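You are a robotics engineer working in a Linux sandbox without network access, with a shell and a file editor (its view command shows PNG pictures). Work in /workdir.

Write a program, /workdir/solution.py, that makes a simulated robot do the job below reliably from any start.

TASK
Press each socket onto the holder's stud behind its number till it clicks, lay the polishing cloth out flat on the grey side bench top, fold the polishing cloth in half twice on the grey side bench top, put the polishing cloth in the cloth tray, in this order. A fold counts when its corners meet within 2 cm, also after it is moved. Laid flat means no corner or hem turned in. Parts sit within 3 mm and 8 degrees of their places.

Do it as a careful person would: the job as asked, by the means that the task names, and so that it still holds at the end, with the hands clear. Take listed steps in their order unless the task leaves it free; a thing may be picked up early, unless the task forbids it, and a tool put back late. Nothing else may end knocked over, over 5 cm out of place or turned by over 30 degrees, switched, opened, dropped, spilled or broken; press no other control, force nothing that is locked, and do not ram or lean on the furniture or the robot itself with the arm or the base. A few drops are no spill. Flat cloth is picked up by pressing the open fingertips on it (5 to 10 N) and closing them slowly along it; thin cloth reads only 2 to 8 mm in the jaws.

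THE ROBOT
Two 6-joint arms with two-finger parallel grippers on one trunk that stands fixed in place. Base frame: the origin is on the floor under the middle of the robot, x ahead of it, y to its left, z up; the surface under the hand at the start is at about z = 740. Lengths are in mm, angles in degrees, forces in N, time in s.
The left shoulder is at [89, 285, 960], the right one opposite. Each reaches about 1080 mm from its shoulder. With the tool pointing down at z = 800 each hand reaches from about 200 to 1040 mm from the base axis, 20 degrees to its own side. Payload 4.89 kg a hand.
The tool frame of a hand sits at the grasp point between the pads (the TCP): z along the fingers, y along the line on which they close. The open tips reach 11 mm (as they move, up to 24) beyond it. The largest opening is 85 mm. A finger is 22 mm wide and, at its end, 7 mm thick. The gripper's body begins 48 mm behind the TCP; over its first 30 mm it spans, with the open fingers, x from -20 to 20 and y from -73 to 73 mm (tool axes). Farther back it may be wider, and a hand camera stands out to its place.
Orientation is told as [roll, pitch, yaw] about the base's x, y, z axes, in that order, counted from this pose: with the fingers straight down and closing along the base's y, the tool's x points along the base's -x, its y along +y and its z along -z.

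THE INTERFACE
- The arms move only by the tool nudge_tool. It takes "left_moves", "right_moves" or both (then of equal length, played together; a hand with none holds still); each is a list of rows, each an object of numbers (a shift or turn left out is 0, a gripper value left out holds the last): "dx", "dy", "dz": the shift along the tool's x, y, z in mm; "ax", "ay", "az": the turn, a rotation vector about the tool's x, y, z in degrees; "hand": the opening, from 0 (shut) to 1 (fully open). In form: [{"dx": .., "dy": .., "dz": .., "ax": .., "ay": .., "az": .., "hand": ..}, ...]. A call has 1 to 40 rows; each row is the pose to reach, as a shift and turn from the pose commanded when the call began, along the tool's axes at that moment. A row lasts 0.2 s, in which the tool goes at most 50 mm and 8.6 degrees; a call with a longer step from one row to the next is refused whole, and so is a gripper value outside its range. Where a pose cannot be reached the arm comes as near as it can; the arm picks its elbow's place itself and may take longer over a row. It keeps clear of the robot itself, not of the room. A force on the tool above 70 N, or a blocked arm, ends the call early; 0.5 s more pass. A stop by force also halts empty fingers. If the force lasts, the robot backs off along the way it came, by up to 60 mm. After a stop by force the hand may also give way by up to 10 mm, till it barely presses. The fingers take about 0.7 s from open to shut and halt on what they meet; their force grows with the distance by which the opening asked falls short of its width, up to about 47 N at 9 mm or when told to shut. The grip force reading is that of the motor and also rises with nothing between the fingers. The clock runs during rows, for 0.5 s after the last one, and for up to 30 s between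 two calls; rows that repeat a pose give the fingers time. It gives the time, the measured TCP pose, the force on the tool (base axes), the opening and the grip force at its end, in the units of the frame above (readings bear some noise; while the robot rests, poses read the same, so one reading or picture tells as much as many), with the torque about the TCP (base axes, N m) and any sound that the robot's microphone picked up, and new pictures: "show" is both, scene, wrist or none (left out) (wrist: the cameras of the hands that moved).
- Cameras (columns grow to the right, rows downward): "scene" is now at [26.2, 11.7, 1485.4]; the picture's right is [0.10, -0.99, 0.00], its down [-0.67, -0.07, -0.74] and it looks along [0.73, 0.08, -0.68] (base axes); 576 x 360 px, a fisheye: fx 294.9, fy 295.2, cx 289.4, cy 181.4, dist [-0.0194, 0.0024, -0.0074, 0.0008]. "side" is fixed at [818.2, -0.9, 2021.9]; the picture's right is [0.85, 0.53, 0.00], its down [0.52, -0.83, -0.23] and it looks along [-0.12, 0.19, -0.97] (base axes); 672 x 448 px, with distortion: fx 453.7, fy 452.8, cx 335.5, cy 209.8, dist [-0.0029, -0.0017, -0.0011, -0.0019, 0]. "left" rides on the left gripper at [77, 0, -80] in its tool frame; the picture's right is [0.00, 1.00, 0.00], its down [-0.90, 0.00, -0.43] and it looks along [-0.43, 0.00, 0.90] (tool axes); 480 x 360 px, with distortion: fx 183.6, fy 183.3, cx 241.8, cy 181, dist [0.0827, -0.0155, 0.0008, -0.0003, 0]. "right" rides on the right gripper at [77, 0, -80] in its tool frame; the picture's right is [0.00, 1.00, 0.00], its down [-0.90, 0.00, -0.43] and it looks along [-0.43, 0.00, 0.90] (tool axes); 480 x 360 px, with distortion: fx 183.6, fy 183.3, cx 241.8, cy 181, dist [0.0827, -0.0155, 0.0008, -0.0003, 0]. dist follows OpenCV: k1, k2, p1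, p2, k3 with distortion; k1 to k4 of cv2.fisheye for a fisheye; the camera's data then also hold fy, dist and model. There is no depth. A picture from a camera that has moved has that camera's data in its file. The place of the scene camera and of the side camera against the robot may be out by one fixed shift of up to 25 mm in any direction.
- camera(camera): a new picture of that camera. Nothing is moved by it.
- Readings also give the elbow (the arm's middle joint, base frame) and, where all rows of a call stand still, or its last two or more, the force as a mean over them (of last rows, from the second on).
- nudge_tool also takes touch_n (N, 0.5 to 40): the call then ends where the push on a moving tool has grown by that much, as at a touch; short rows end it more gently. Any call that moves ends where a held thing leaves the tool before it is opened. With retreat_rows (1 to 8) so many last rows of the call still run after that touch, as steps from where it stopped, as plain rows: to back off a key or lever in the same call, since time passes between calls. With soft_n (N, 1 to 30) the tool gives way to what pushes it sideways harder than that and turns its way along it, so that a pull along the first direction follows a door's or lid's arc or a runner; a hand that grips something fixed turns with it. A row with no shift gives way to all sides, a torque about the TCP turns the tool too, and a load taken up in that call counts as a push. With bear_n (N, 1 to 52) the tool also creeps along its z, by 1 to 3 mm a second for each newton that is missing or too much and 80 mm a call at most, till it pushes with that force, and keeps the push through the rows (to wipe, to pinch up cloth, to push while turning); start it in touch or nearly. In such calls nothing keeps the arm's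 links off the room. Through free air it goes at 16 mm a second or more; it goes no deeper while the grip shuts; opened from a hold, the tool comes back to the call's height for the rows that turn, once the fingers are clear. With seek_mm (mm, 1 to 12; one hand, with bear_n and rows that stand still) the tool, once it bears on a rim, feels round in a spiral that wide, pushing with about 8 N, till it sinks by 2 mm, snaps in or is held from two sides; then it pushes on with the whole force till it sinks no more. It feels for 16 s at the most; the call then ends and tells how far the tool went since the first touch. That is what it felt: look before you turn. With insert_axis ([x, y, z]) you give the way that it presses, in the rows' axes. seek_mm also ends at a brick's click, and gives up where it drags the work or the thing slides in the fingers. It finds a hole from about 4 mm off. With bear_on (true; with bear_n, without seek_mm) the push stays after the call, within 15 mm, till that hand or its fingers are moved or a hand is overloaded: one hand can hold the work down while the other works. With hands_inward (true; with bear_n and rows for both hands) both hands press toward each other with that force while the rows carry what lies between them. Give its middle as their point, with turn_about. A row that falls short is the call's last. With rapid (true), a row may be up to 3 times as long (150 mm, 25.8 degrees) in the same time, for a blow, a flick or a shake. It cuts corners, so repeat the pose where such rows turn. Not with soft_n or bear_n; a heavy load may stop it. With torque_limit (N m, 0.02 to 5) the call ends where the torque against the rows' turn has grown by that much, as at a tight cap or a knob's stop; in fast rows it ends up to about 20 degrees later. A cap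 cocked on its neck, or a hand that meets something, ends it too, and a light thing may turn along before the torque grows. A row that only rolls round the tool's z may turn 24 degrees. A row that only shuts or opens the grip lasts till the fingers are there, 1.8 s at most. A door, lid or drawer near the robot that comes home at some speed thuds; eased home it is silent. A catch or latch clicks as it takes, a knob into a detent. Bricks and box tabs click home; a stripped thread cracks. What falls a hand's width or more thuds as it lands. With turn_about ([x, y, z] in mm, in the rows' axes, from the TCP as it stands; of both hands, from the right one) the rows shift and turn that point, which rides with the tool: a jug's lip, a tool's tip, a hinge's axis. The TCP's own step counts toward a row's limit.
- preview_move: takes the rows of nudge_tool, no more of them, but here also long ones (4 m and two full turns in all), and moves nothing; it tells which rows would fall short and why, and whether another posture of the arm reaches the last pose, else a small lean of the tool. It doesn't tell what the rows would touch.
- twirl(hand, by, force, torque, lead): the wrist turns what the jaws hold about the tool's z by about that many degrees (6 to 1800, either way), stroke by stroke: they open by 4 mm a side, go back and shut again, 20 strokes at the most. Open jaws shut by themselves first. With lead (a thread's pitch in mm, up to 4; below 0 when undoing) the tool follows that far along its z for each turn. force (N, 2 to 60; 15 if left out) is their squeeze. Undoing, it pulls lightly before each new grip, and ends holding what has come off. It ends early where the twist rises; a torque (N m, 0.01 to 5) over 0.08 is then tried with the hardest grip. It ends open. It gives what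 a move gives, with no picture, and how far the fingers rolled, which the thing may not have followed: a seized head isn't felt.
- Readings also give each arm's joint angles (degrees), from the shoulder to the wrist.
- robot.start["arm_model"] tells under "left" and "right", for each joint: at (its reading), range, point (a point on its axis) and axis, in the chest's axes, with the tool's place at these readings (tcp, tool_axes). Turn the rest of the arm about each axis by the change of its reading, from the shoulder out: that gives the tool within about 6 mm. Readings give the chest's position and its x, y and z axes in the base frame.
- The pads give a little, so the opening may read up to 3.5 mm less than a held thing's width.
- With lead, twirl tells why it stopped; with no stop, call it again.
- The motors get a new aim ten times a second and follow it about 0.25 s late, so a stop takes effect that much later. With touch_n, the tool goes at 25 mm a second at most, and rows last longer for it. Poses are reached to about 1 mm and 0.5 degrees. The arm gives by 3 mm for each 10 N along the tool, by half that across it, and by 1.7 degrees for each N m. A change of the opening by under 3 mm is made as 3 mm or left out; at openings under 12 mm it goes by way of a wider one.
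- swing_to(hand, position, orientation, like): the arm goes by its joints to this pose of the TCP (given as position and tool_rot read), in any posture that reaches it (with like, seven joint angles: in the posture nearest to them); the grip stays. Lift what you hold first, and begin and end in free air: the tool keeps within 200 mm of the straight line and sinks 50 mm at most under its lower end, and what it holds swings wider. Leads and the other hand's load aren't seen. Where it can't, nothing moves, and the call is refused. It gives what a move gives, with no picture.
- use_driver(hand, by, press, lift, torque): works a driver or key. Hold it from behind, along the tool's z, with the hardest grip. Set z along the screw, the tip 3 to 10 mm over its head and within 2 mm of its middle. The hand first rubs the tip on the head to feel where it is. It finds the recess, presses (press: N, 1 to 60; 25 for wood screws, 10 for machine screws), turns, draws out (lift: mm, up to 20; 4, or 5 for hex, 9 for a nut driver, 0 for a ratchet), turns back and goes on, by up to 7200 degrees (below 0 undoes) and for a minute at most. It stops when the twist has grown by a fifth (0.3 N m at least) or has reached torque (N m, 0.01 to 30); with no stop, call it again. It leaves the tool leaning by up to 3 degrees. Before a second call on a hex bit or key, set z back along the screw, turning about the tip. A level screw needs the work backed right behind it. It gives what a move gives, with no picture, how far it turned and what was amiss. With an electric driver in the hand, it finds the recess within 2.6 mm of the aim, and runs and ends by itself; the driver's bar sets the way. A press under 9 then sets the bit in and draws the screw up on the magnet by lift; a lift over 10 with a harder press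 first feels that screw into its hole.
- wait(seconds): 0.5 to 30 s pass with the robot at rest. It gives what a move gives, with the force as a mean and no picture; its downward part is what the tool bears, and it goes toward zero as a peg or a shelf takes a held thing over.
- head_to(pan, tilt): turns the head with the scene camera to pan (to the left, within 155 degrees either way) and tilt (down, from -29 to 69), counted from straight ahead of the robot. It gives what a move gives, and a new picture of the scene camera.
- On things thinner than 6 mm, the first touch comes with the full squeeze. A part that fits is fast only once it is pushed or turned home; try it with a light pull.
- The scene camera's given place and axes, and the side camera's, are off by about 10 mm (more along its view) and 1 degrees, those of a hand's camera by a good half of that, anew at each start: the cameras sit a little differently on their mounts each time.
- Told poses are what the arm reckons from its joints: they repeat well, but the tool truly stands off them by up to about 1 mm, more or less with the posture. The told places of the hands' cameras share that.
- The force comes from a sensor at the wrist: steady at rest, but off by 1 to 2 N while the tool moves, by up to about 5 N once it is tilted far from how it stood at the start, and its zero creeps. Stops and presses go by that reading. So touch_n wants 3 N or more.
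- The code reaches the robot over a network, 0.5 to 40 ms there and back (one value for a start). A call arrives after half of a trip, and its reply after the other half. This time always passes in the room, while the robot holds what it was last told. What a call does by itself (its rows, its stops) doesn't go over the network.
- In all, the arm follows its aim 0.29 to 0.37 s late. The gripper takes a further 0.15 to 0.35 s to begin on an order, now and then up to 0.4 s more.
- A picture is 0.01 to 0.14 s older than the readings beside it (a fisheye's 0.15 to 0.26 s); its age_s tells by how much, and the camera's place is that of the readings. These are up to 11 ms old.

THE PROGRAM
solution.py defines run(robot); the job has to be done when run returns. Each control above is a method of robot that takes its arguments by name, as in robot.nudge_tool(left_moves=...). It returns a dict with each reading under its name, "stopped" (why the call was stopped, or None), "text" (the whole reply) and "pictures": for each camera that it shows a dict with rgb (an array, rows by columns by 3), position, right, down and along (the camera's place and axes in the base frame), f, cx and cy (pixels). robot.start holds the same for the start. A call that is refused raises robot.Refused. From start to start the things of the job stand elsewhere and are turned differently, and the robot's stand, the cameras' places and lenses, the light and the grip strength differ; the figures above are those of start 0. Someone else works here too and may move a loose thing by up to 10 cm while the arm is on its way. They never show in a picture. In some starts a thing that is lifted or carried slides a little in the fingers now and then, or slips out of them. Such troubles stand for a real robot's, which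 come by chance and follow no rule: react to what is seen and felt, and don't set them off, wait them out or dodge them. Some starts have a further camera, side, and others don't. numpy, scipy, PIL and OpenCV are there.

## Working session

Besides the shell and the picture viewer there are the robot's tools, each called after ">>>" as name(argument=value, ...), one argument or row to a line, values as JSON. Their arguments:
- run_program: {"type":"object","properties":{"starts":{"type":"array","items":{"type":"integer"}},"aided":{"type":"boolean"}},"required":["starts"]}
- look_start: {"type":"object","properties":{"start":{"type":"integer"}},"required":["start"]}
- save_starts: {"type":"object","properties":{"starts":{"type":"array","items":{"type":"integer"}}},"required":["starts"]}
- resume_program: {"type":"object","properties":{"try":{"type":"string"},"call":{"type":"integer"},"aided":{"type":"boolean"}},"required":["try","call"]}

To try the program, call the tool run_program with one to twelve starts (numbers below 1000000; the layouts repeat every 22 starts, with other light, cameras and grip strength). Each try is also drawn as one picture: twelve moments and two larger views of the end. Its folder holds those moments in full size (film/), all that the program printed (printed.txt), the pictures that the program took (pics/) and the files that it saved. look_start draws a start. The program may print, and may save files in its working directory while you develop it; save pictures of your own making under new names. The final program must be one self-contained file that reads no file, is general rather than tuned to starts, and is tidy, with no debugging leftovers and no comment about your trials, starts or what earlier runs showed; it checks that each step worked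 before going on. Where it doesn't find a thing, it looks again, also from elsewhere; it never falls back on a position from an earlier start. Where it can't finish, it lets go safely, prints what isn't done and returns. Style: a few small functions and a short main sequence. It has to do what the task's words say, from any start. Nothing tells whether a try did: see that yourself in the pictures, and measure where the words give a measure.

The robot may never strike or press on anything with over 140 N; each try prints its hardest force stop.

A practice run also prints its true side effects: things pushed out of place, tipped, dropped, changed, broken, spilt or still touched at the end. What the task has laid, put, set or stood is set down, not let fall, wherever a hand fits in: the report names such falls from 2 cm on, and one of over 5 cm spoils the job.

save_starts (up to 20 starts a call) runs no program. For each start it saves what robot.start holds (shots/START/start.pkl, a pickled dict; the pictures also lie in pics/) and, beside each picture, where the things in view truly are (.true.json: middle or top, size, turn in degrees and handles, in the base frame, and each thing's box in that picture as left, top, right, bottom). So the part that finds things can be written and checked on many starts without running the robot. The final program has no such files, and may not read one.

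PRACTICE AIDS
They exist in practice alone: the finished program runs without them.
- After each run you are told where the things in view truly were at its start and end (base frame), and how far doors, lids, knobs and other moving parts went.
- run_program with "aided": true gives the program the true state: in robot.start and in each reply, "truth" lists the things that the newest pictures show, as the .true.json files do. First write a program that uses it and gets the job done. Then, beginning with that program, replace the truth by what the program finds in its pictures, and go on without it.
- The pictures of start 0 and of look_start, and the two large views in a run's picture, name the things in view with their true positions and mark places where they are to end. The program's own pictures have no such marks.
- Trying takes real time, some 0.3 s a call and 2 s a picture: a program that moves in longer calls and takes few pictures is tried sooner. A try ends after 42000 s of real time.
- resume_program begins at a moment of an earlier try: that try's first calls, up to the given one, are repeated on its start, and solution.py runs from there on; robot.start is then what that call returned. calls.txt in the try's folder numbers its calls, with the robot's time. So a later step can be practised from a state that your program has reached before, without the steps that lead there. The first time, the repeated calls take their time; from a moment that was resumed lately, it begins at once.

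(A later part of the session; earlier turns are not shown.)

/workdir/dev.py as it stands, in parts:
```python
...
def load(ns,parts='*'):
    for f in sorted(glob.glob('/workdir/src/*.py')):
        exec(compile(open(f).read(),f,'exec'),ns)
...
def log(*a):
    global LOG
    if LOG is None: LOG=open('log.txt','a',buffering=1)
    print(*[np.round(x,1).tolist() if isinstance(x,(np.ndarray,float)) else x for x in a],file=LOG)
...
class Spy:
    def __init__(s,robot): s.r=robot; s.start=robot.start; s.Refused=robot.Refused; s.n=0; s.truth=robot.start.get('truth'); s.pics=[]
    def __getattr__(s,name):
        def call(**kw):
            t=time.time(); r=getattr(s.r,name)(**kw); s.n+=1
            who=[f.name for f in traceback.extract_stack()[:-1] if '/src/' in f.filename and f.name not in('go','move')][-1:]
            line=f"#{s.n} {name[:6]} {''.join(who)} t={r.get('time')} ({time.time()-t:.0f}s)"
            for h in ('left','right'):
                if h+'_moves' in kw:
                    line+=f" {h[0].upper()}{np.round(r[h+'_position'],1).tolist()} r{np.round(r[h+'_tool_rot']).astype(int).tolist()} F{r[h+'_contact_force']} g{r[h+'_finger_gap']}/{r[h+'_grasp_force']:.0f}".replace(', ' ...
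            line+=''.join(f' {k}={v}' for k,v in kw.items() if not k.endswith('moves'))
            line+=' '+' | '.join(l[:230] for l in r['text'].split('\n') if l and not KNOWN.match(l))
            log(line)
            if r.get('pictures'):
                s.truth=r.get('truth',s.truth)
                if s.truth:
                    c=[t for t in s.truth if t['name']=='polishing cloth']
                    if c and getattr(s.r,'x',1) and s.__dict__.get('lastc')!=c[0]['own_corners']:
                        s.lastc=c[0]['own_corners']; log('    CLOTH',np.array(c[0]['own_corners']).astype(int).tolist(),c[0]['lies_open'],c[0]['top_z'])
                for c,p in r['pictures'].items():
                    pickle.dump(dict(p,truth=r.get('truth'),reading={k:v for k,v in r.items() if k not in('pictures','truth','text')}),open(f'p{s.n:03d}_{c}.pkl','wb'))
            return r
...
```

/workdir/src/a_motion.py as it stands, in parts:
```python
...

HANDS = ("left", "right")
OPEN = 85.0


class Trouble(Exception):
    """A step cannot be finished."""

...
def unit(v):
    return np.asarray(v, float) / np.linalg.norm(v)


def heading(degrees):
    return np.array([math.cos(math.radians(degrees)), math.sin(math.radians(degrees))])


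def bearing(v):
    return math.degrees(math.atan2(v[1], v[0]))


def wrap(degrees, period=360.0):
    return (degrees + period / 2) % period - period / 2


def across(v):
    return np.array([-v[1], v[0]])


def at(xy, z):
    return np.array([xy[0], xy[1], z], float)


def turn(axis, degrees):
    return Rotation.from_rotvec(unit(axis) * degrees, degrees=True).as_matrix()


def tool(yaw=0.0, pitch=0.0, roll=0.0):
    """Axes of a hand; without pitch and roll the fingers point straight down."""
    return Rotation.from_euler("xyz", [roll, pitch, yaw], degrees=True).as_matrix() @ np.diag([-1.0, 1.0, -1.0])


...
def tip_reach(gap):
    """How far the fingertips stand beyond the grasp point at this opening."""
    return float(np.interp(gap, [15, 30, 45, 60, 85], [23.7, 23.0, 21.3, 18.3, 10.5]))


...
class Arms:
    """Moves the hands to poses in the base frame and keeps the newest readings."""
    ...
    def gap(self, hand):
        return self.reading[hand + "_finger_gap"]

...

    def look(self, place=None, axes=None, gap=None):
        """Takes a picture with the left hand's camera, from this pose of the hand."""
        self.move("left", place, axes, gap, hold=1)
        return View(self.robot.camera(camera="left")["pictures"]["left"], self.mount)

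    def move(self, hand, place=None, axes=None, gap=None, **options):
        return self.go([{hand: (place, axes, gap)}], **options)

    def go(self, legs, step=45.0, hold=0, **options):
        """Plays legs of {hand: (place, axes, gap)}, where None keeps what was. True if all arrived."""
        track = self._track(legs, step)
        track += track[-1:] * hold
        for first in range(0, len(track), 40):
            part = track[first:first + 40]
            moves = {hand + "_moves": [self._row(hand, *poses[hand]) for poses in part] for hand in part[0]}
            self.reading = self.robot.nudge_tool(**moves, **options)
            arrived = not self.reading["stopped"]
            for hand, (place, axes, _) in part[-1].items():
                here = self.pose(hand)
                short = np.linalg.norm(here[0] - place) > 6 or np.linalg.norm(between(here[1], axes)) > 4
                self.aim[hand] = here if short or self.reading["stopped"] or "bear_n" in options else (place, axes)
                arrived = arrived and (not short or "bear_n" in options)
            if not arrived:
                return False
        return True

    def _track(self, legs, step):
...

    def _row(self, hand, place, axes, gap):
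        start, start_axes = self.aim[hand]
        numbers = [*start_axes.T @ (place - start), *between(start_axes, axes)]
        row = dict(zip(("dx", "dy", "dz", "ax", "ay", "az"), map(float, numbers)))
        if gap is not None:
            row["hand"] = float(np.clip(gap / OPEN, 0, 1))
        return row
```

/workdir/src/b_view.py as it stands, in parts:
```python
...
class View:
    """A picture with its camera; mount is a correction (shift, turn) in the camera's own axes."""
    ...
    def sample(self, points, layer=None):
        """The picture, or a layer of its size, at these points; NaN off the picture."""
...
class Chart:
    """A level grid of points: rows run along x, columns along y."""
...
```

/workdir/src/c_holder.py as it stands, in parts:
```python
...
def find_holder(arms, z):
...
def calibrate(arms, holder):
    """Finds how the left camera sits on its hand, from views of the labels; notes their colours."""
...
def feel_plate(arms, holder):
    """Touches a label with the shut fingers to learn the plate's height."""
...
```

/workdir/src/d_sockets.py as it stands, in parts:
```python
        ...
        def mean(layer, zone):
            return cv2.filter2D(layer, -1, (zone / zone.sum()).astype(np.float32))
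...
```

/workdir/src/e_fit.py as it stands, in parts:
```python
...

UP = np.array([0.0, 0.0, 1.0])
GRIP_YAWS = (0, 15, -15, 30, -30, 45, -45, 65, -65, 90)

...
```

View /workdir/pics/a.png

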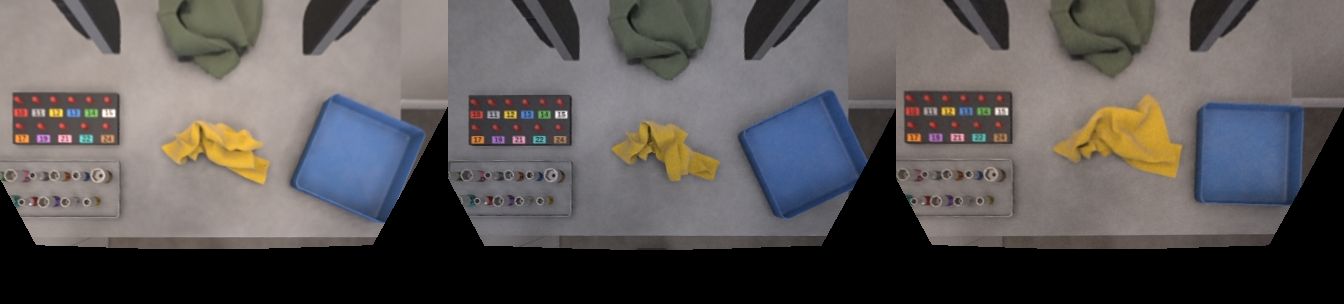

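```bash
cd /workdir && python3 - <<'E'
s=open('src/a_motion.py').read()
old=s[s.index("    def look(self"):s.index("    def move(self")]
new='''    def look(self, place=None, axes=None, gap=None, hand="left"):
        """Takes a picture with a hand's camera, from this pose of the hand."""
        self.move(hand, place, axes, gap, hold=1)
        return View(self.robot.camera(camera=hand)["pictures"][hand], self.mount * (hand == "left"))

    def can(self, legs):
        """Whether these legs are in reach and clear of the robot itself."""
        track = self._track(legs, 100)
        return len(track) <= 40 and "every row is in reach" in self.robot.preview_move(**self._moves(track))["text"]

'''
s=s.replace(old,new)
s=s.replace('''            moves = {hand + "_moves": [self._row(hand, *poses[hand]) for poses in part] for hand in part[0]}
            self.reading = self.robot.nudge_tool(**moves, **options)
''','''            self.reading = self.robot.nudge_tool(**self._moves(part), **options)
''')
s=s.replace('''    def _row(self''','''    def _moves(self, track):
        return {hand + "_moves": [self._row(hand, *poses[hand]) for poses in track] for hand in track[0]}

    def _row(self''')
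s=s.replace('''HANDS = ("left", "right")
OPEN = 85.0
''','''HANDS = ("left", "right")
SIDES = {"left": 1, "right": -1}
OPEN = 85.0
AHEAD = np.array([1.0, 0.0])
UP = np.array([0.0, 0.0, 1.0])
''')
open('src/a_motion.py','w').write(s)
s=open('src/e_fit.py').read()
s=s.replace('UP = np.array([0.0, 0.0, 1.0])\n','')
open('src/e_fit.py','w').write(s)
E
cat > src/f_cloth.py <<'E'


# ---------------------------------------------------------------- seeing the bench, the tray and the cloth

SIDE = 335.0
TRAY, RIM = 235.0, 35.0


def yellowness(rgb):
    r, g, b = np.moveaxis(rgb, -1, 0)
    return np.nan_to_num((np.minimum(r, 1.3 * g) - b) / (r + g + b + 20))


def blueness(rgb):
    r, g, b = np.moveaxis(rgb, -1, 0)
    return np.nan_to_num((b - r) / (r + g + b + 20))


class Outline:
    """The outline of a patch, one point a millimetre, anticlockwise."""

    def __init__(self, points):
        ring = ndimage.gaussian_filter1d(points, 1.5, axis=0, mode="wrap")
        if cv2.contourArea(ring.astype(np.float32), True) < 0:
            ring = ring[::-1]
        ring = np.vstack([ring, ring[:1]])
        run = np.concatenate([[0], np.cumsum(np.linalg.norm(np.diff(ring, axis=0), axis=1))])
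        self.ring = np.column_stack([np.interp(np.arange(run[-1]), run, ring[:, i]) for i in range(2)])
        moments = cv2.moments(self.ring.astype(np.float32))
        self.area = moments["m00"]
        self.middle = np.array([moments["m10"], moments["m01"]]) / self.area

    def tips(self, reach=24, widest=135):
        """Pointed places as (place, angle, outward direction)."""
        ahead, back = (np.roll(self.ring, shift, 0) - self.ring for shift in (-reach, reach))
        start = np.degrees(np.arctan2(ahead[:, 1], ahead[:, 0]))
        angle = (np.degrees(np.arctan2(back[:, 1], back[:, 0])) - start) % 360
        sharpest = ndimage.minimum_filter1d(angle, 2 * reach + 1, mode="wrap")
        return [(self.ring[i], angle[i], -heading(start[i] + angle[i] / 2)) for i in np.flatnonzero((angle == sharpest) & (angle < widest))]

    def corners(self):
        """Where lines fitted to its four sides meet: near left, near right, far right, far left."""
        middle, _, yaw = cv2.minAreaRect(self.ring.astype(np.float32))
        lines = []
        for outward in (wrap(yaw, 90) + angle for angle in (90, 180, 270, 0)):
            out, along = (self.ring - middle) @ heading(outward), (self.ring - middle) @ heading(outward + 90)
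            side = (out > 0.6 * out.max()) & (abs(along) < 0.8 * along.max())
            slope, offset = np.polyfit(along[side], out[side], 1) if side.sum() > 5 else (0, out.max())
            lines.append([*heading(outward) - slope * heading(outward + 90), offset])
        pairs = np.array([[lines[i], lines[(i + 1) % 4]] for i in range(4)])
        return middle + np.linalg.solve(pairs[..., :2], pairs[..., 2:])[..., 0]

    def flaws(self):
        """By how much it stands out beyond those four lines, and falls short of them or their corners."""
        corners = self.corners()
        beyond = np.max([(corners[i] - self.ring) @ across(unit(corners[(i + 1) % 4] - corners[i])) for i in range(4)], 0)
        return beyond.max(), max(-beyond.min(), np.linalg.norm(self.ring - corners[:, None], axis=-1).min(1).max() - 3)

    def sides(self):
        """Lengths of the near, right, far and left side."""
        corners = self.corners()
        return np.linalg.norm(np.roll(corners, -1, 0) - corners, axis=1)


def patch(view, z, shade, least):
    """The outline of the largest patch of this shade at that height; None if there is none."""
    chart = Chart(view.place[:2] + (100, 0), (420, 560), z, 1.0)
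    layer = view.sample(chart.points, shade(view.rgb))
    if np.count_nonzero(layer > least) < 2500:
        return None
    level = (np.median(layer[layer > least]) + np.median(layer[layer < least])) / 2
    mask = cv2.morphologyEx((layer > min(level, 1.4 * least)).astype(np.uint8), cv2.MORPH_OPEN, np.ones((3, 3), np.uint8))
    contour = max(cv2.findContours(mask, cv2.RETR_EXTERNAL, cv2.CHAIN_APPROX_NONE)[0], key=cv2.contourArea)
    return Outline(chart.xy(contour[:, 0])) if cv2.contourArea(contour) > 2500 else None


def first_edge(view, start, direction, half):
    """How far from start the bench's plain top ends, along a band of that half width. Cloth and tray are passed over."""
    coloured = (yellowness(view.rgb) > 0.12) | (blueness(view.rgb) > 0.08)
    grey = np.where(ndimage.binary_dilation(coloured, iterations=5), np.nan, np.log(view.rgb.mean(-1) + 10)).astype(np.float32)
    steps = np.arange(0, 500, 0.5)
    points = start + steps[:, None, None] * at(direction, 0) + np.arange(-half, half, 3.0)[:, None] * at(across(direction), 0)
    slope = np.abs(ndimage.gaussian_filter1d(view.sample(points, grey), 4, axis=0, order=1, mode="nearest"))
    strength = np.percentile(np.nan_to_num(slope), 65, axis=1)
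    peaks = (strength == ndimage.maximum_filter1d(strength, 25)) & (strength > 0.006)
    dev.log('EDGE',steps[peaks][:3],strength[peaks][:3]*1000,strength[:max(peaks.argmax()-25,1)].max()*1000)
    return steps[peaks.argmax()] if peaks.any() else np.inf


class Bench:
    """The bench top's height and front edge, and the free strip on it from right to left."""

    def __init__(self, z, front, left, right):
        self.z, self.front, self.left, self.right = z, front, left, right

    def spot(self, depth, margin=200):
        """The place this far behind the front edge that is nearest to straight ahead, with that margin in the strip."""
        return np.array([self.front + depth, min(max(0.0, self.right + margin), self.left - margin)])


def park(arms, bench, *hands):
    arms.go([{hand: (at(bench.spot(90) + (0, 300 * SIDES[hand]), bench.z + 270), tool(-30 * SIDES[hand]), 40) for hand in hands}])


def find_bench(arms, holder):
    """Looks to the right of the holder for the bench's front edge and for where the free top ends on the left."""
    z = holder.z + BENCH
    for back in (150, 230, 70):
        start = holder.pose[:2] - (back, 330)
        view = arms.look(at(start, z + 380), tool(), OPEN)
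        front = start[0] + 40 - first_edge(view, at(start + (40, 0), z), -AHEAD, 170)
        if np.isfinite(front):
            free = min(first_edge(view, np.array([front + depth, start[1], z]), heading(90), 40) for depth in range(60, 340, 55))
            return Bench(z, front, start[1] + min(free, 205), start[1] - 200)
    raise Trouble("the bench's front edge was not found")


def find_tray(arms, bench):
    """Gives the tray's middle and yaw, and the right hand's picture from above it."""
    for guess in ((170, -380), (170, -150), (380, -300), (170, -560)):
        middle = bench.spot(guess[0]) + (0, guess[1])
        for _ in range(3):
            view = arms.look(at(middle + (7, 0), bench.z + 330), tool(), OPEN, "right")
            outline = patch(view, bench.z + RIM, blueness, 0.1)
            if outline is None:
                break
            seen, size, yaw = cv2.minAreaRect(outline.ring.astype(np.float32))
            dev.log('TRAY',np.array(seen),np.array(size),wrap(yaw,90))
            if math.dist(seen, middle) < 35 and np.abs(np.subtract(size, TRAY)).max() < 20:
                return np.array(seen), wrap(yaw, 90), view
            middle = np.array(seen)
    raise Trouble("the cloth tray was not found")


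def look_at_cloth(arms, bench):
    """The cloth's outline, from above the free strip or, if it is not there, from beside it."""
    park(arms, bench, "right")
    for shift, lean in ((0, 0), (-50, 30), (150, -10)):
        view = arms.look(at(bench.spot(137) + (0, shift), bench.z + 380), tool(0, 0, -lean), OPEN)
        outline = patch(view, bench.z + 2, yellowness, 0.15)
        if outline is not None:
            dev.cloth(outline)
            return outline
    raise Trouble("the polishing cloth was not found")
E
cat > src/g_handle.py <<'E'


# ---------------------------------------------------------------- handling the tray and the cloth

OVERHANG = 22.0


def leaned(axes, way, degrees):
    """These axes with the wrist leaned in that direction."""
    return turn(at(across(way), 0), degrees) @ axes


def facing(hand, lean):
    """Axes that close along x, with the wrist leaned away from the robot."""
    return leaned(tool(-90 * SIDES[hand]), AHEAD, lean)


def tip_pose(hand, tip, axes, gap):
    """The pose that has the fingertips at tip, with the wrist leaned towards the arm's foot if the reach needs it."""
    foot = np.array([60.0, 420.0 * SIDES[hand], 960.0])
    for degrees in range(0, 60, 2):
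        tilted = leaned(axes, unit(foot[:2] - tip[:2]), degrees)
        wrist = tip - 266 * tilted[:, 2] - foot
        outward = tilted[:2, 2] @ unit(wrist[:2])
        if math.hypot(math.sqrt(max(wrist[:2] @ wrist[:2] - 136 ** 2, 0)) - 100 * math.sqrt(1 - outward ** 2), wrist[2] - 100 * outward) < 805:
            break
    return tip - tip_reach(gap) * tilted[:, 2], tilted, gap


def shift_tray(arms, bench, y):
    """Slides the tray along by its right wall till its middle is at y. Gives its middle and yaw."""
    for tries_left in (3, 2, 1, 0):
        middle, yaw, _ = find_tray(arms, bench)
        if abs(middle[1] - y) < 12 or not tries_left:
            return middle, yaw
        wall = at(middle + heading(yaw - 90) * (TRAY / 2 - 3), bench.z + RIM + 9)
        arms.move("right", wall + 45 * UP, tool(yaw), 32)
        if arms.move("right", wall, step=5, touch_n=6):
            arms.move("right", gap=0)
            if arms.gap("right") > 0.5:
                arms.move("right", wall + (0, y - middle[1], 1), step=15)
        arms.move("right", gap=24)
        arms.move("right", arms.aim["right"][0] + 70 * UP, step=25)


def make_room(arms, bench):
    """Slides the tray to the right till the cloth has room beside it."""
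    park(arms, bench, "left")
    middle, yaw, view = find_tray(arms, bench)
    edge = middle[1] - first_edge(view, at(middle, bench.z), heading(-90), 150)
    half = np.abs(heading(yaw)).sum() * TRAY / 2
    goal = min(middle[1], max(bench.left - 470 - half, edge + 110 if np.isfinite(edge) else middle[1] - 40))
    dev.log('ROOM',edge,goal)
    bench.right = shift_tray(arms, bench, goal)[0][1] + half


def slide(arms, bench, spot, goal, spin):
    """Presses the open right hand on the cloth at spot and slides it, with all its layers, to goal."""
    def above(height):
        return {"right": tip_pose("right", at(spot, bench.z + height), tool(-spin * (abs(spin) > 45)), 80)}
    arms.go([above(110), above(18)], step=30)
    arms.move("right", hold=6, bear_n=6)
    place, axes = arms.aim["right"]
    arms.go([{"right": (place + share * at(goal - spot, 0), turn(UP, share * spin) @ axes, None)} for share in np.linspace(0, 1, 2 + int(abs(spin) / 5))[1:]],
            step=10, hold=1, bear_n=6)
    arms.move("right", arms.aim["right"][0] + 110 * UP, step=30)


def bring_to_edge(arms, bench, outline, y):
    """Slides the cloth till its near hem stands out squarely over the front edge, its middle at y. Gives its corners, or None."""
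    for _ in range(4):
        corners = outline.corners()
        near, yaw = corners[:2].mean(0), bearing(corners[0] - corners[1]) - 90
        if np.abs(corners[:2, 0] - bench.front + OVERHANG).max() < 5 and abs(near[1] - y) < 30:
            return corners
        park(arms, bench, "left")
        slide(arms, bench, near + 55 * heading(yaw), np.array([bench.front - OVERHANG + 55, y]), -yaw)
        outline = look_at_cloth(arms, bench)
    return None


def take_hem(arms, bench, ys):
    """Takes the hem that stands out over the front edge by its faces, at {hand: y}. True if every hand has it."""
    def poses(x, height, gap):
        return {hand: tip_pose(hand, np.array([bench.front + x, y, bench.z + height]) + gap / 2 * facing("left", -42)[:, 1], facing(hand, -42), gap)
                for hand, y in ys.items()}
    arms.go([{hand: ([bench.front + 20, y + 50 * SIDES[hand], bench.z + 200], facing(hand, 0), 80) for hand, y in ys.items()}, poses(-55, 14, 80)])
    arms.go([poses(-6, -41, 80)], step=15, hold=1)
    for _ in range(4):
        shares = [share for share in np.linspace(0, 1, 13)[1:] if 80 * (1 - share) < min(map(arms.gap, ys))]
        if arms.go([poses(-6 + 2 * share, min(-41 + 55 * share, 1), 80 * (1 - share)) for share in shares or [1]], hold=1, show='wrist'):
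            break
    dev.log('FACES',[arms.gap(hand) for hand in ys])
    return all(0.5 < arms.gap(hand) < 15 for hand in ys)


def far_edge(arms, bench, expected):
    """Sees the far edge of the cloth whose near hem is lifted. Gives its corners (left, right), from those expected."""
    view = arms.look()
    shade = yellowness(view.rgb)
    def border(points, outward):
        steps = np.arange(-30, 30, 0.5)
        layer = view.sample(np.array([[at(point + step * outward, bench.z + 2) for point in points] for step in steps]), shade)
        fall = -np.nan_to_num(ndimage.gaussian_filter1d(layer, 3, axis=0, order=1, mode="nearest"))
        seen = fall.max(0) > 0.01
        dev.log('BORDER',steps[fall.argmax(0)],seen.sum())
        return np.median(steps[fall.argmax(0)][seen]) if seen.sum() > 2 else 0.0
    left, right = expected
    ahead = border([left + share * (right - left) for share in np.linspace(0.1, 0.6, 9)], AHEAD)
    aside = border([left + (ahead - back, 0) for back in range(15, 60, 8)], heading(90))
    return expected + (ahead, aside)


def fold(arms, bench, corners):
    """Takes the overhanging hem by its corners and lays it on the far edge."""
    spots = {"left": corners[0, 1] - 16, "right": corners[1, 1] + 16}
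    def poses(x, height, lean, gap=0.0, shift=0.0):
        return {hand: tip_pose(hand, np.array([x, y + shift, bench.z + height]), facing(hand, lean), gap) for hand, y in spots.items()}
    length = np.linalg.norm(corners[:2] - corners[:1:-1], axis=1).mean()
    start = bench.front - 104
    take_hem(arms, bench, spots)
    arms.go([poses(bench.front - 10, 20, -42), poses(start, 25, -42)], step=14, hold=1, show='wrist')
    arms.go([poses(start + 70, 100, -30), poses(start + 165, 115, 0)], step=14)
    far = far_edge(arms, bench, corners[:1:-1] - (110, 0))
    depth = length - (far[:, 0].mean() - start)
    end, shift = far[:, 0].mean() - depth, far[:, 1].mean() - corners[:2, 1].mean()
    dev.log('AIM',far,depth,end,shift,length)
    arms.go([poses(end - 45, 55, 20, 0, shift), poses(end, 14, 25, 0, shift)], step=12, hold=1, show='wrist')
    arms.go([poses(end + 5, 19, 25, 22, shift)], hold=1, show='wrist')
    arms.go([poses(end + 35, 55, 25, 22, shift), poses(end, 130, 0, 22, shift)], step=15)


def stow(arms, bench, corners, tray, yaw):
    """Takes the overhanging crease by its middle and lays the folded cloth in the tray."""
    def pose(spot, height, lean, way, gap=0.0):
        return {"right": tip_pose("right", at(spot, bench.z + height), turn(UP, way) @ facing("right", lean), gap)}
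    y, ahead = corners[:2, 1].mean(), heading(yaw)
    park(arms, bench, "left")
    take_hem(arms, bench, {"right": y})
    arms.go([pose((bench.front + x, y), height, lean, 0) for x, height, lean in ((0, 40, -42), (70, 150, -20), (110, 205, 0))]
            + [pose(tray + 70 * ahead, 205, 0, yaw), pose(tray + 85 * ahead, 160, 0, yaw)], step=16, hold=2, show='wrist')
    arms.go([pose(tray + x * ahead, height, lean, yaw) for x, height, lean in ((80, 142, 0), (10, 90, -10), (-45, 40, -20), (-58, 18, -20))], step=10, show='wrist')
    arms.go([pose(tray - 58 * ahead, 24, -20, yaw, 24)], hold=1)
    arms.go([pose(tray - 86 * ahead, 60, -20, yaw, 24), pose(tray - 76 * ahead, 130, 0, yaw, 24)], step=15)
E
cat >> dev.py <<'E'
SPY=None
def cloth(o):
    log('OUTLINE',SPY.n if SPY else '',f'area {o.area/335**2:.3f}',o.corners(),'sides',o.sides(),'flaws',np.array(o.flaws()))
    if SPY and SPY.truth:
        c=[t for t in SPY.truth if t['name']=='polishing cloth']
        if c:
            c=np.array(c[0]['own_corners']); log('CORNERS',[round(float(np.linalg.norm(c[i]-c[j]))) for i,j in ((0,1),(1,2),(2,3),(3,0),(0,2),(1,3))])
E
python3 - <<'E'
s=open('/workdir/dev.py').read()
s=s.replace("def __init__(s,robot): s.r=robot;","def __init__(s,robot): globals()['SPY']=s; s.r=robot;")
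s=s.replace("""            t=time.time(); r=getattr(s.r,name)(**kw); s.n+=1
""","""            t=time.time(); r=getattr(s.r,name)(**kw); s.n+=1
            if name=='preview_move': log(f'#{s.n} preview',r['text'][:150]); return r
""")
s=s.replace("s.lastc=c[0]['own_corners']; log('    CLOTH',np.array(c[0]['own_corners']).astype(int).tolist(),c[0]['lies_open'],c[0]['top_z'])","s.lastc=c[0]['own_corners']; log('    CLOTH',np.array(c[0]['own_corners']).astype(int).tolist(),str(c[0]['lies_open']),c[0]['top_z'])")
open('/workdir/dev.py','w').write(s)
E
cat > xc.py <<'E'
# cloth experiments (dev)
import dev
from dev import log
dev.load(globals())
def begin(robot):
    spy=dev.Spy(robot); arms=Arms(spy)
    arms.move('right',[520,-420,1030],tool(),OPEN)
    holder=find_holder(arms,740); feel_plate(arms,holder); log('CAL',calibrate(arms,holder),arms.mount,holder.z)
    bench=find_bench(arms,holder); log('BENCH',bench.z,bench.front,bench.left)
    return spy,arms,holder,bench
E
cat > solution.py <<'E'
import sys; sys.path.insert(0,'/workdir')
from xc import *
def run(robot):
    spy,arms,holder,bench=begin(robot)
    make_room(arms,bench); log('STRIP',bench.right,bench.left)
    y=bench.spot(0)[1]
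    o=look_at_cloth(arms,bench)
    c=bring_to_edge(arms,bench,o,y)
    fold(arms,bench,c)
    o=look_at_cloth(arms,bench)
    park(arms,bench,'left')
    slide(arms,bench,o.middle,bench.spot(195),90)
    o=look_at_cloth(arms,bench)
    c=bring_to_edge(arms,bench,o,y)
    fold(arms,bench,c)
    o=look_at_cloth(arms,bench)
    c=bring_to_edge(arms,bench,o,y)
    park(arms,bench,'left')
    t,yaw,_=find_tray(arms,bench)
    stow(arms,bench,c,t,yaw)
    t,yaw,v=find_tray(arms,bench)
    dev.cloth(patch(v,bench.z+8,yellowness,0.15))
E
python3 - <<'E'
import pickle,glob,cv2,numpy as np,dev,json
ns={}; dev.load(ns); globals().update(ns); ns['dev']=dev; dev.log=lambda *a:print(*[np.round(x,1).tolist() if isinstance(x,(np.ndarray,float)) else x for x in a])
for f,fr in (('runs/022_start4/p010_left.pkl',535),('runs/022_start4/p020_left.pkl',535),('runs/031_start4/p009_left.pkl',535),('runs/007_start6/p007_left.pkl',485),('runs/007_start12/p007_left.pkl',535)):
    p=pickle.load(open(f,'rb')); v=View(p); dev.cloth(patch(v,742,yellowness,0.15))
    print(760-first_edge(v,np.array([760,v.place[1],740.]),-AHEAD,170),[v.place[1]+first_edge(v,np.array([fr+d,v.place[1],740.]),heading(90),40) for d in (60,170,280)])
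print(facing('left',-42)[:,1]) if 0 else print(ns['facing']('left',-42)[:,1])
E
```

```text
OUTLINE  area 0.962 [[549.4, 208.5], [564.4, -123.6], [893.1, -115.1], [874.6, 212.7]] sides [332.5, 328.8, 328.3, 325.3] flaws [4.0, 4.4]
EDGE [229.5] [39.70000076293945] 0.0
EDGE [206.0, 359.5, 384.5] [31.799999237060547, 8.899999618530273, 9.100000381469727] 8.9666395
EDGE [205.5, 256.5, 373.5] [26.200000762939453, 6.900000095367432, 7.800000190734863] 6.701406
EDGE [206.0, 245.0, 405.0] [85.0999984741211, 26.600000381469727, 22.100000381469727] 0.0
530.5 [np.float64(247.4), np.float64(246.9), np.float64(247.4)]
OUTLINE  area 0.500 [[554.5, 176.9], [551.8, 8.5], [891.7, 14.0], [883.9, 181.6]] sides [168.4, 340.0, 167.7, 329.5] flaws [3.2, 5.8]
EDGE [229.5] [40.29999923706055] 0.4737609
EDGE [210.0, 345.5, 356.0] [32.5, 8.0, 6.5] 9.102405
EDGE [210.0, 261.0, 377.0] [31.799999237060547, 6.300000190734863, 6.5] 8.679984
EDGE [210.0, 249.5, 408.5] [85.19999694824219, 28.100000381469727, 11.300000190734863] 6.835385
530.5 [np.float64(247.5), np.float64(247.5), np.float64(247.5)]
OUTLINE  area 0.257 [[599.0, 68.8], [592.2, -101.0], [756.7, -110.4], [771.0, 63.2]] sides [169.9, 164.8, 174.1, 172.1] flaws [3.7, 10.3]
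EDGE [229.5] [40.70000076293945] 1.2997137
EDGE [208.5, 363.0, 390.0] [34.900001525878906, 6.199999809265137, 7.099999904632568] 8.940395
EDGE [208.5, 259.0, 377.5] [27.600000381469727, 6.300000190734863, 7.300000190734863] 7.0614243
EDGE [209.0, 248.0, 407.5] [84.4000015258789, 23.600000381469727, 17.799999237060547] 6.526134
530.5 [np.float64(247.4), np.float64(247.4), np.float64(247.9)]
OUTLINE  area 0.171 [[689.8, 91.6], [602.8, -135.9], [710.6, -181.5], [764.5, 0.8]] sides [243.6, 117.0, 190.1, 117.5] flaws [19.2, 40.4]
EDGE [280.0] [39.79999923706055] 1.5666008
EDGE [200.0, 377.5, 391.5] [36.099998474121094, 7.0, 7.900000095367432] 9.073753
EDGE [200.0, 249.5, 454.0] [29.0, 6.0, 11.899999618530273] 7.3543577
EDGE [199.5, 227.5, 240.0] [75.19999694824219, 8.800000190734863, 22.700000762939453] 6.870725
480.0 [np.float64(189.6), np.float64(189.6), np.float64(189.1)]
OUTLINE  area 0.296 [[747.8, 104.2], [678.9, -224.2], [856.1, -158.3], [869.0, -96.7]] sides [335.5, 189.1, 63.0, 234.7] flaws [22.1, 21.3]
EDGE [229.5] [35.29999923706055] 1.7222501
EDGE [217.0, 358.5, 369.5] [32.400001525878906, 6.300000190734863, 7.599999904632568] 9.40614
EDGE [218.0, 268.0, 446.5] [19.200000762939453, 6.800000190734863, 7.599999904632568] 7.4453983
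EDGE [203.5, 218.0, 258.5] [7.099999904632568, 64.4000015258789, 26.700000762939453] 1.9926864
530.5 [np.float64(207.0), np.float64(208.0), np.float64(193.5)]
[7.43144825e-01 2.22044605e-16 6.69130606e-01]
```

```bash
cd /workdir && ls && wc -l src/*.py *.py && cat src/a_motion.py src/b_view.py
```

```text
__pycache__
base.py
crop.py
dev.py
f_cloth_old.py
lg.py
looks.py
mont.py
pics
pk.py
pz.py
runs
shots
show2.sh
sl.py
sl2.py
solution.py
src
start0
summ.py
t1.py
t10.py
t11.py
t12.py
t2.py
t3.py
t4.py
t5.py
t6.py
t7.py
t8.py
t9.py
tile.py
xc.py
  152 src/a_motion.py
   64 src/b_view.py
  142 src/c_holder.py
  131 src/d_sockets.py
  247 src/e_fit.py
  144 src/f_cloth.py
  144 src/g_handle.py
   84 base.py
    8 crop.py
   58 dev.py
   98 f_cloth_old.py
    7 lg.py
   21 looks.py
    8 mont.py
    6 pk.py
    7 pz.py
    8 sl.py
   13 sl2.py
   22 solution.py
   11 summ.py
   22 t1.py
   22 t10.py
   19 t11.py
   14 t12.py
   12 t2.py
    8 t3.py
   37 t4.py
   16 t5.py
   23 t6.py
    7 t7.py
   19 t8.py
   25 t9.py
   11 tile.py
   10 xc.py
 1620 total
"""Presses the sockets onto their studs, then spreads, folds and stows the polishing cloth.

Lengths are in mm, angles in degrees, places in the robot's base frame.
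"""
import itertools
import math

import cv2
import numpy as np
from scipy import ndimage, optimize
from scipy.sparse import csgraph
from scipy.spatial.transform import Rotation

HANDS = ("left", "right")
SIDES = {"left": 1, "right": -1}
OPEN = 85.0
AHEAD = np.array([1.0, 0.0])
UP = np.array([0.0, 0.0, 1.0])


class Trouble(Exception):
    """A step cannot be finished."""


# ---------------------------------------------------------------- geometry

def unit(v):
    return np.asarray(v, float) / np.linalg.norm(v)


def heading(degrees):
    return np.array([math.cos(math.radians(degrees)), math.sin(math.radians(degrees))])


def bearing(v):
    return math.degrees(math.atan2(v[1], v[0]))


def wrap(degrees, period=360.0):
    return (degrees + period / 2) % period - period / 2


def across(v):
    return np.array([-v[1], v[0]])


def at(xy, z):
    return np.array([xy[0], xy[1], z], float)


def turn(axis, degrees):
    return Rotation.from_rotvec(unit(axis) * degrees, degrees=True).as_matrix()


def tool(yaw=0.0, pitch=0.0, roll=0.0):
    """Axes of a hand; without pitch and roll the fingers point straight down."""
    return Rotation.from_euler("xyz", [roll, pitch, yaw], degrees=True).as_matrix() @ np.diag([-1.0, 1.0, -1.0])


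def between(a, b):
    """Rotation vector that turns axes a into axes b, told in a."""
    return Rotation.from_matrix(a.T @ b).as_rotvec(degrees=True)


def tip_reach(gap):
    """How far the fingertips stand beyond the grasp point at this opening."""
    return float(np.interp(gap, [15, 30, 45, 60, 85], [23.7, 23.0, 21.3, 18.3, 10.5]))


# ---------------------------------------------------------------- motion

class Arms:
    """Moves the hands to poses in the base frame and keeps the newest readings."""

    def __init__(self, robot):
        self.robot = robot
        self.reading = robot.start
        self.aim = {hand: self.pose(hand) for hand in HANDS}
        self.mount = np.zeros(6)

    def pose(self, hand):
        roll, pitch, yaw = self.reading[hand + "_tool_rot"]
        return np.array(self.reading[hand + "_position"], float), tool(yaw, pitch, roll)

    def gap(self, hand):
        return self.reading[hand + "_finger_gap"]

    def force(self, hand):
        return np.array(self.reading[hand + "_contact_force"], float)

    def heard(self, sound):
        return sound in self.reading["text"]

    def look(self, place=None, axes=None, gap=None, hand="left"):
        """Takes a picture with a hand's camera, from this pose of the hand."""
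        self.move(hand, place, axes, gap, hold=1)
        return View(self.robot.camera(camera=hand)["pictures"][hand], self.mount * (hand == "left"))

    def can(self, legs):
        """Whether these legs are in reach and clear of the robot itself."""
        track = self._track(legs, 100)
        return len(track) <= 40 and "every row is in reach" in self.robot.preview_move(**self._moves(track))["text"]

    def move(self, hand, place=None, axes=None, gap=None, **options):
        return self.go([{hand: (place, axes, gap)}], **options)

    def go(self, legs, step=45.0, hold=0, **options):
        """Plays legs of {hand: (place, axes, gap)}, where None keeps what was. True if all arrived."""
        track = self._track(legs, step)
        track += track[-1:] * hold
        for first in range(0, len(track), 40):
            part = track[first:first + 40]
            self.reading = self.robot.nudge_tool(**self._moves(part), **options)
            arrived = not self.reading["stopped"]
            for hand, (place, axes, _) in part[-1].items():
                here = self.pose(hand)
                short = np.linalg.norm(here[0] - place) > 6 or np.linalg.norm(between(here[1], axes)) > 4
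                self.aim[hand] = here if short or self.reading["stopped"] or "bear_n" in options else (place, axes)
                arrived = arrived and (not short or "bear_n" in options)
            if not arrived:
                return False
        return True

    def _track(self, legs, step):
        now = {hand: self.aim[hand] for hand in HANDS if any(hand in leg for leg in legs)}
        track = []
        for leg in legs:
            moves = {}
            for hand, (start, axes) in now.items():
                place, end_axes, gap = leg.get(hand, (None, None, None))
                moves[hand] = (np.zeros(3) if place is None else np.asarray(place, float) - start,
                               np.zeros(3) if end_axes is None else between(axes, end_axes), gap)
            rows = max(1, *(math.ceil(max(np.linalg.norm(shift) / step, np.linalg.norm(spin) / 8))
                            for shift, spin, _ in moves.values()))
            for share in np.arange(1, rows + 1) / rows:
                track.append({hand: (now[hand][0] + share * shift,
                                     now[hand][1] @ Rotation.from_rotvec(share * spin, degrees=True).as_matrix(), gap)
                              for hand, (shift, spin, gap) in moves.items()})
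            now = {hand: poses[:2] for hand, poses in track[-1].items()}
        return track

    def _moves(self, track):
        return {hand + "_moves": [self._row(hand, *poses[hand]) for poses in track] for hand in track[0]}

    def _row(self, hand, place, axes, gap):
        start, start_axes = self.aim[hand]
        numbers = [*start_axes.T @ (place - start), *between(start_axes, axes)]
        row = dict(zip(("dx", "dy", "dz", "ax", "ay", "az"), map(float, numbers)))
        if gap is not None:
            row["hand"] = float(np.clip(gap / OPEN, 0, 1))
        return row


# ---------------------------------------------------------------- pictures

class View:
    """A picture with its camera; mount is a correction (shift, turn) in the camera's own axes."""

    def __init__(self, picture, mount=np.zeros(6)):
        self.picture = picture
        self.rgb = np.asarray(picture["rgb"], np.float32)
        self.remount(mount)

    def remount(self, mount):
        told = np.column_stack([self.picture[name] for name in ("right", "down", "along")])
        self.place = np.asarray(self.picture["position"], float) + told @ mount[:3]
        self.axes = told @ Rotation.from_rotvec(mount[3:], degrees=True).as_matrix()
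        return self

    def project(self, points):
        """Pixels of points in the base frame; what the lens cannot show goes off the picture."""
        x, y, z = np.moveaxis((np.asarray(points, float) - self.place) @ self.axes, -1, 0)
        hidden = z < 0.45 * np.hypot(x, y) + 1e-6
        z = np.where(hidden, 1e6, z)
        x, y = x / z, y / z
        r2 = x * x + y * y
        k = self.picture["dist"]
        if self.picture["model"] == "fisheye":
            r = np.sqrt(r2) + 1e-9
            angle = np.arctan(r)
            scale = angle * np.polyval([k[3], k[2], k[1], k[0], 1], angle ** 2) / r
            x, y = x * scale, y * scale
        else:
            hidden = hidden | (r2 > 3.2)
            scale = np.polyval([k[4], k[1], k[0], 1], r2)
            x, y = (x * scale + 2 * k[2] * x * y + k[3] * (r2 + 2 * x * x),
                    y * scale + 2 * k[3] * x * y + k[2] * (r2 + 2 * y * y))
        pixels = np.stack([self.picture["f"] * x + self.picture["cx"], self.picture["fy"] * y + self.picture["cy"]], -1)
        pixels[hidden] = -100
        return pixels

    def sample(self, points, layer=None):
        """The picture, or a layer of its size, at these points; NaN off the picture."""
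        pixels = self.project(points).astype(np.float32)
        grid = pixels.reshape(pixels.shape[0], -1, 2)
        values = cv2.remap(self.rgb if layer is None else layer, grid, None, cv2.INTER_LINEAR,
                           borderMode=cv2.BORDER_CONSTANT, borderValue=(np.nan,) * 3)
        return values.reshape(pixels.shape[:-1] + values.shape[2:])


class Chart:
    """A level grid of points: rows run along x, columns along y."""

    def __init__(self, middle, half, z, cell):
        self.cell = cell
        self.origin = np.asarray(middle[:2], float) - half
        xs, ys = (self.origin[i] + np.arange(0, 2 * np.broadcast_to(half, 2)[i], cell) for i in range(2))
        self.points = np.stack(np.broadcast_arrays(xs[:, None], ys[None, :], float(z)), -1)

    def xy(self, pixels):
        """Places of (column, row) pixels."""
        return self.origin + np.asarray(pixels, float)[..., ::-1] * self.cell

    def pixels(self, xy):
        return ((np.asarray(xy, float)[..., :2] - self.origin) / self.cell)[..., ::-1]
```

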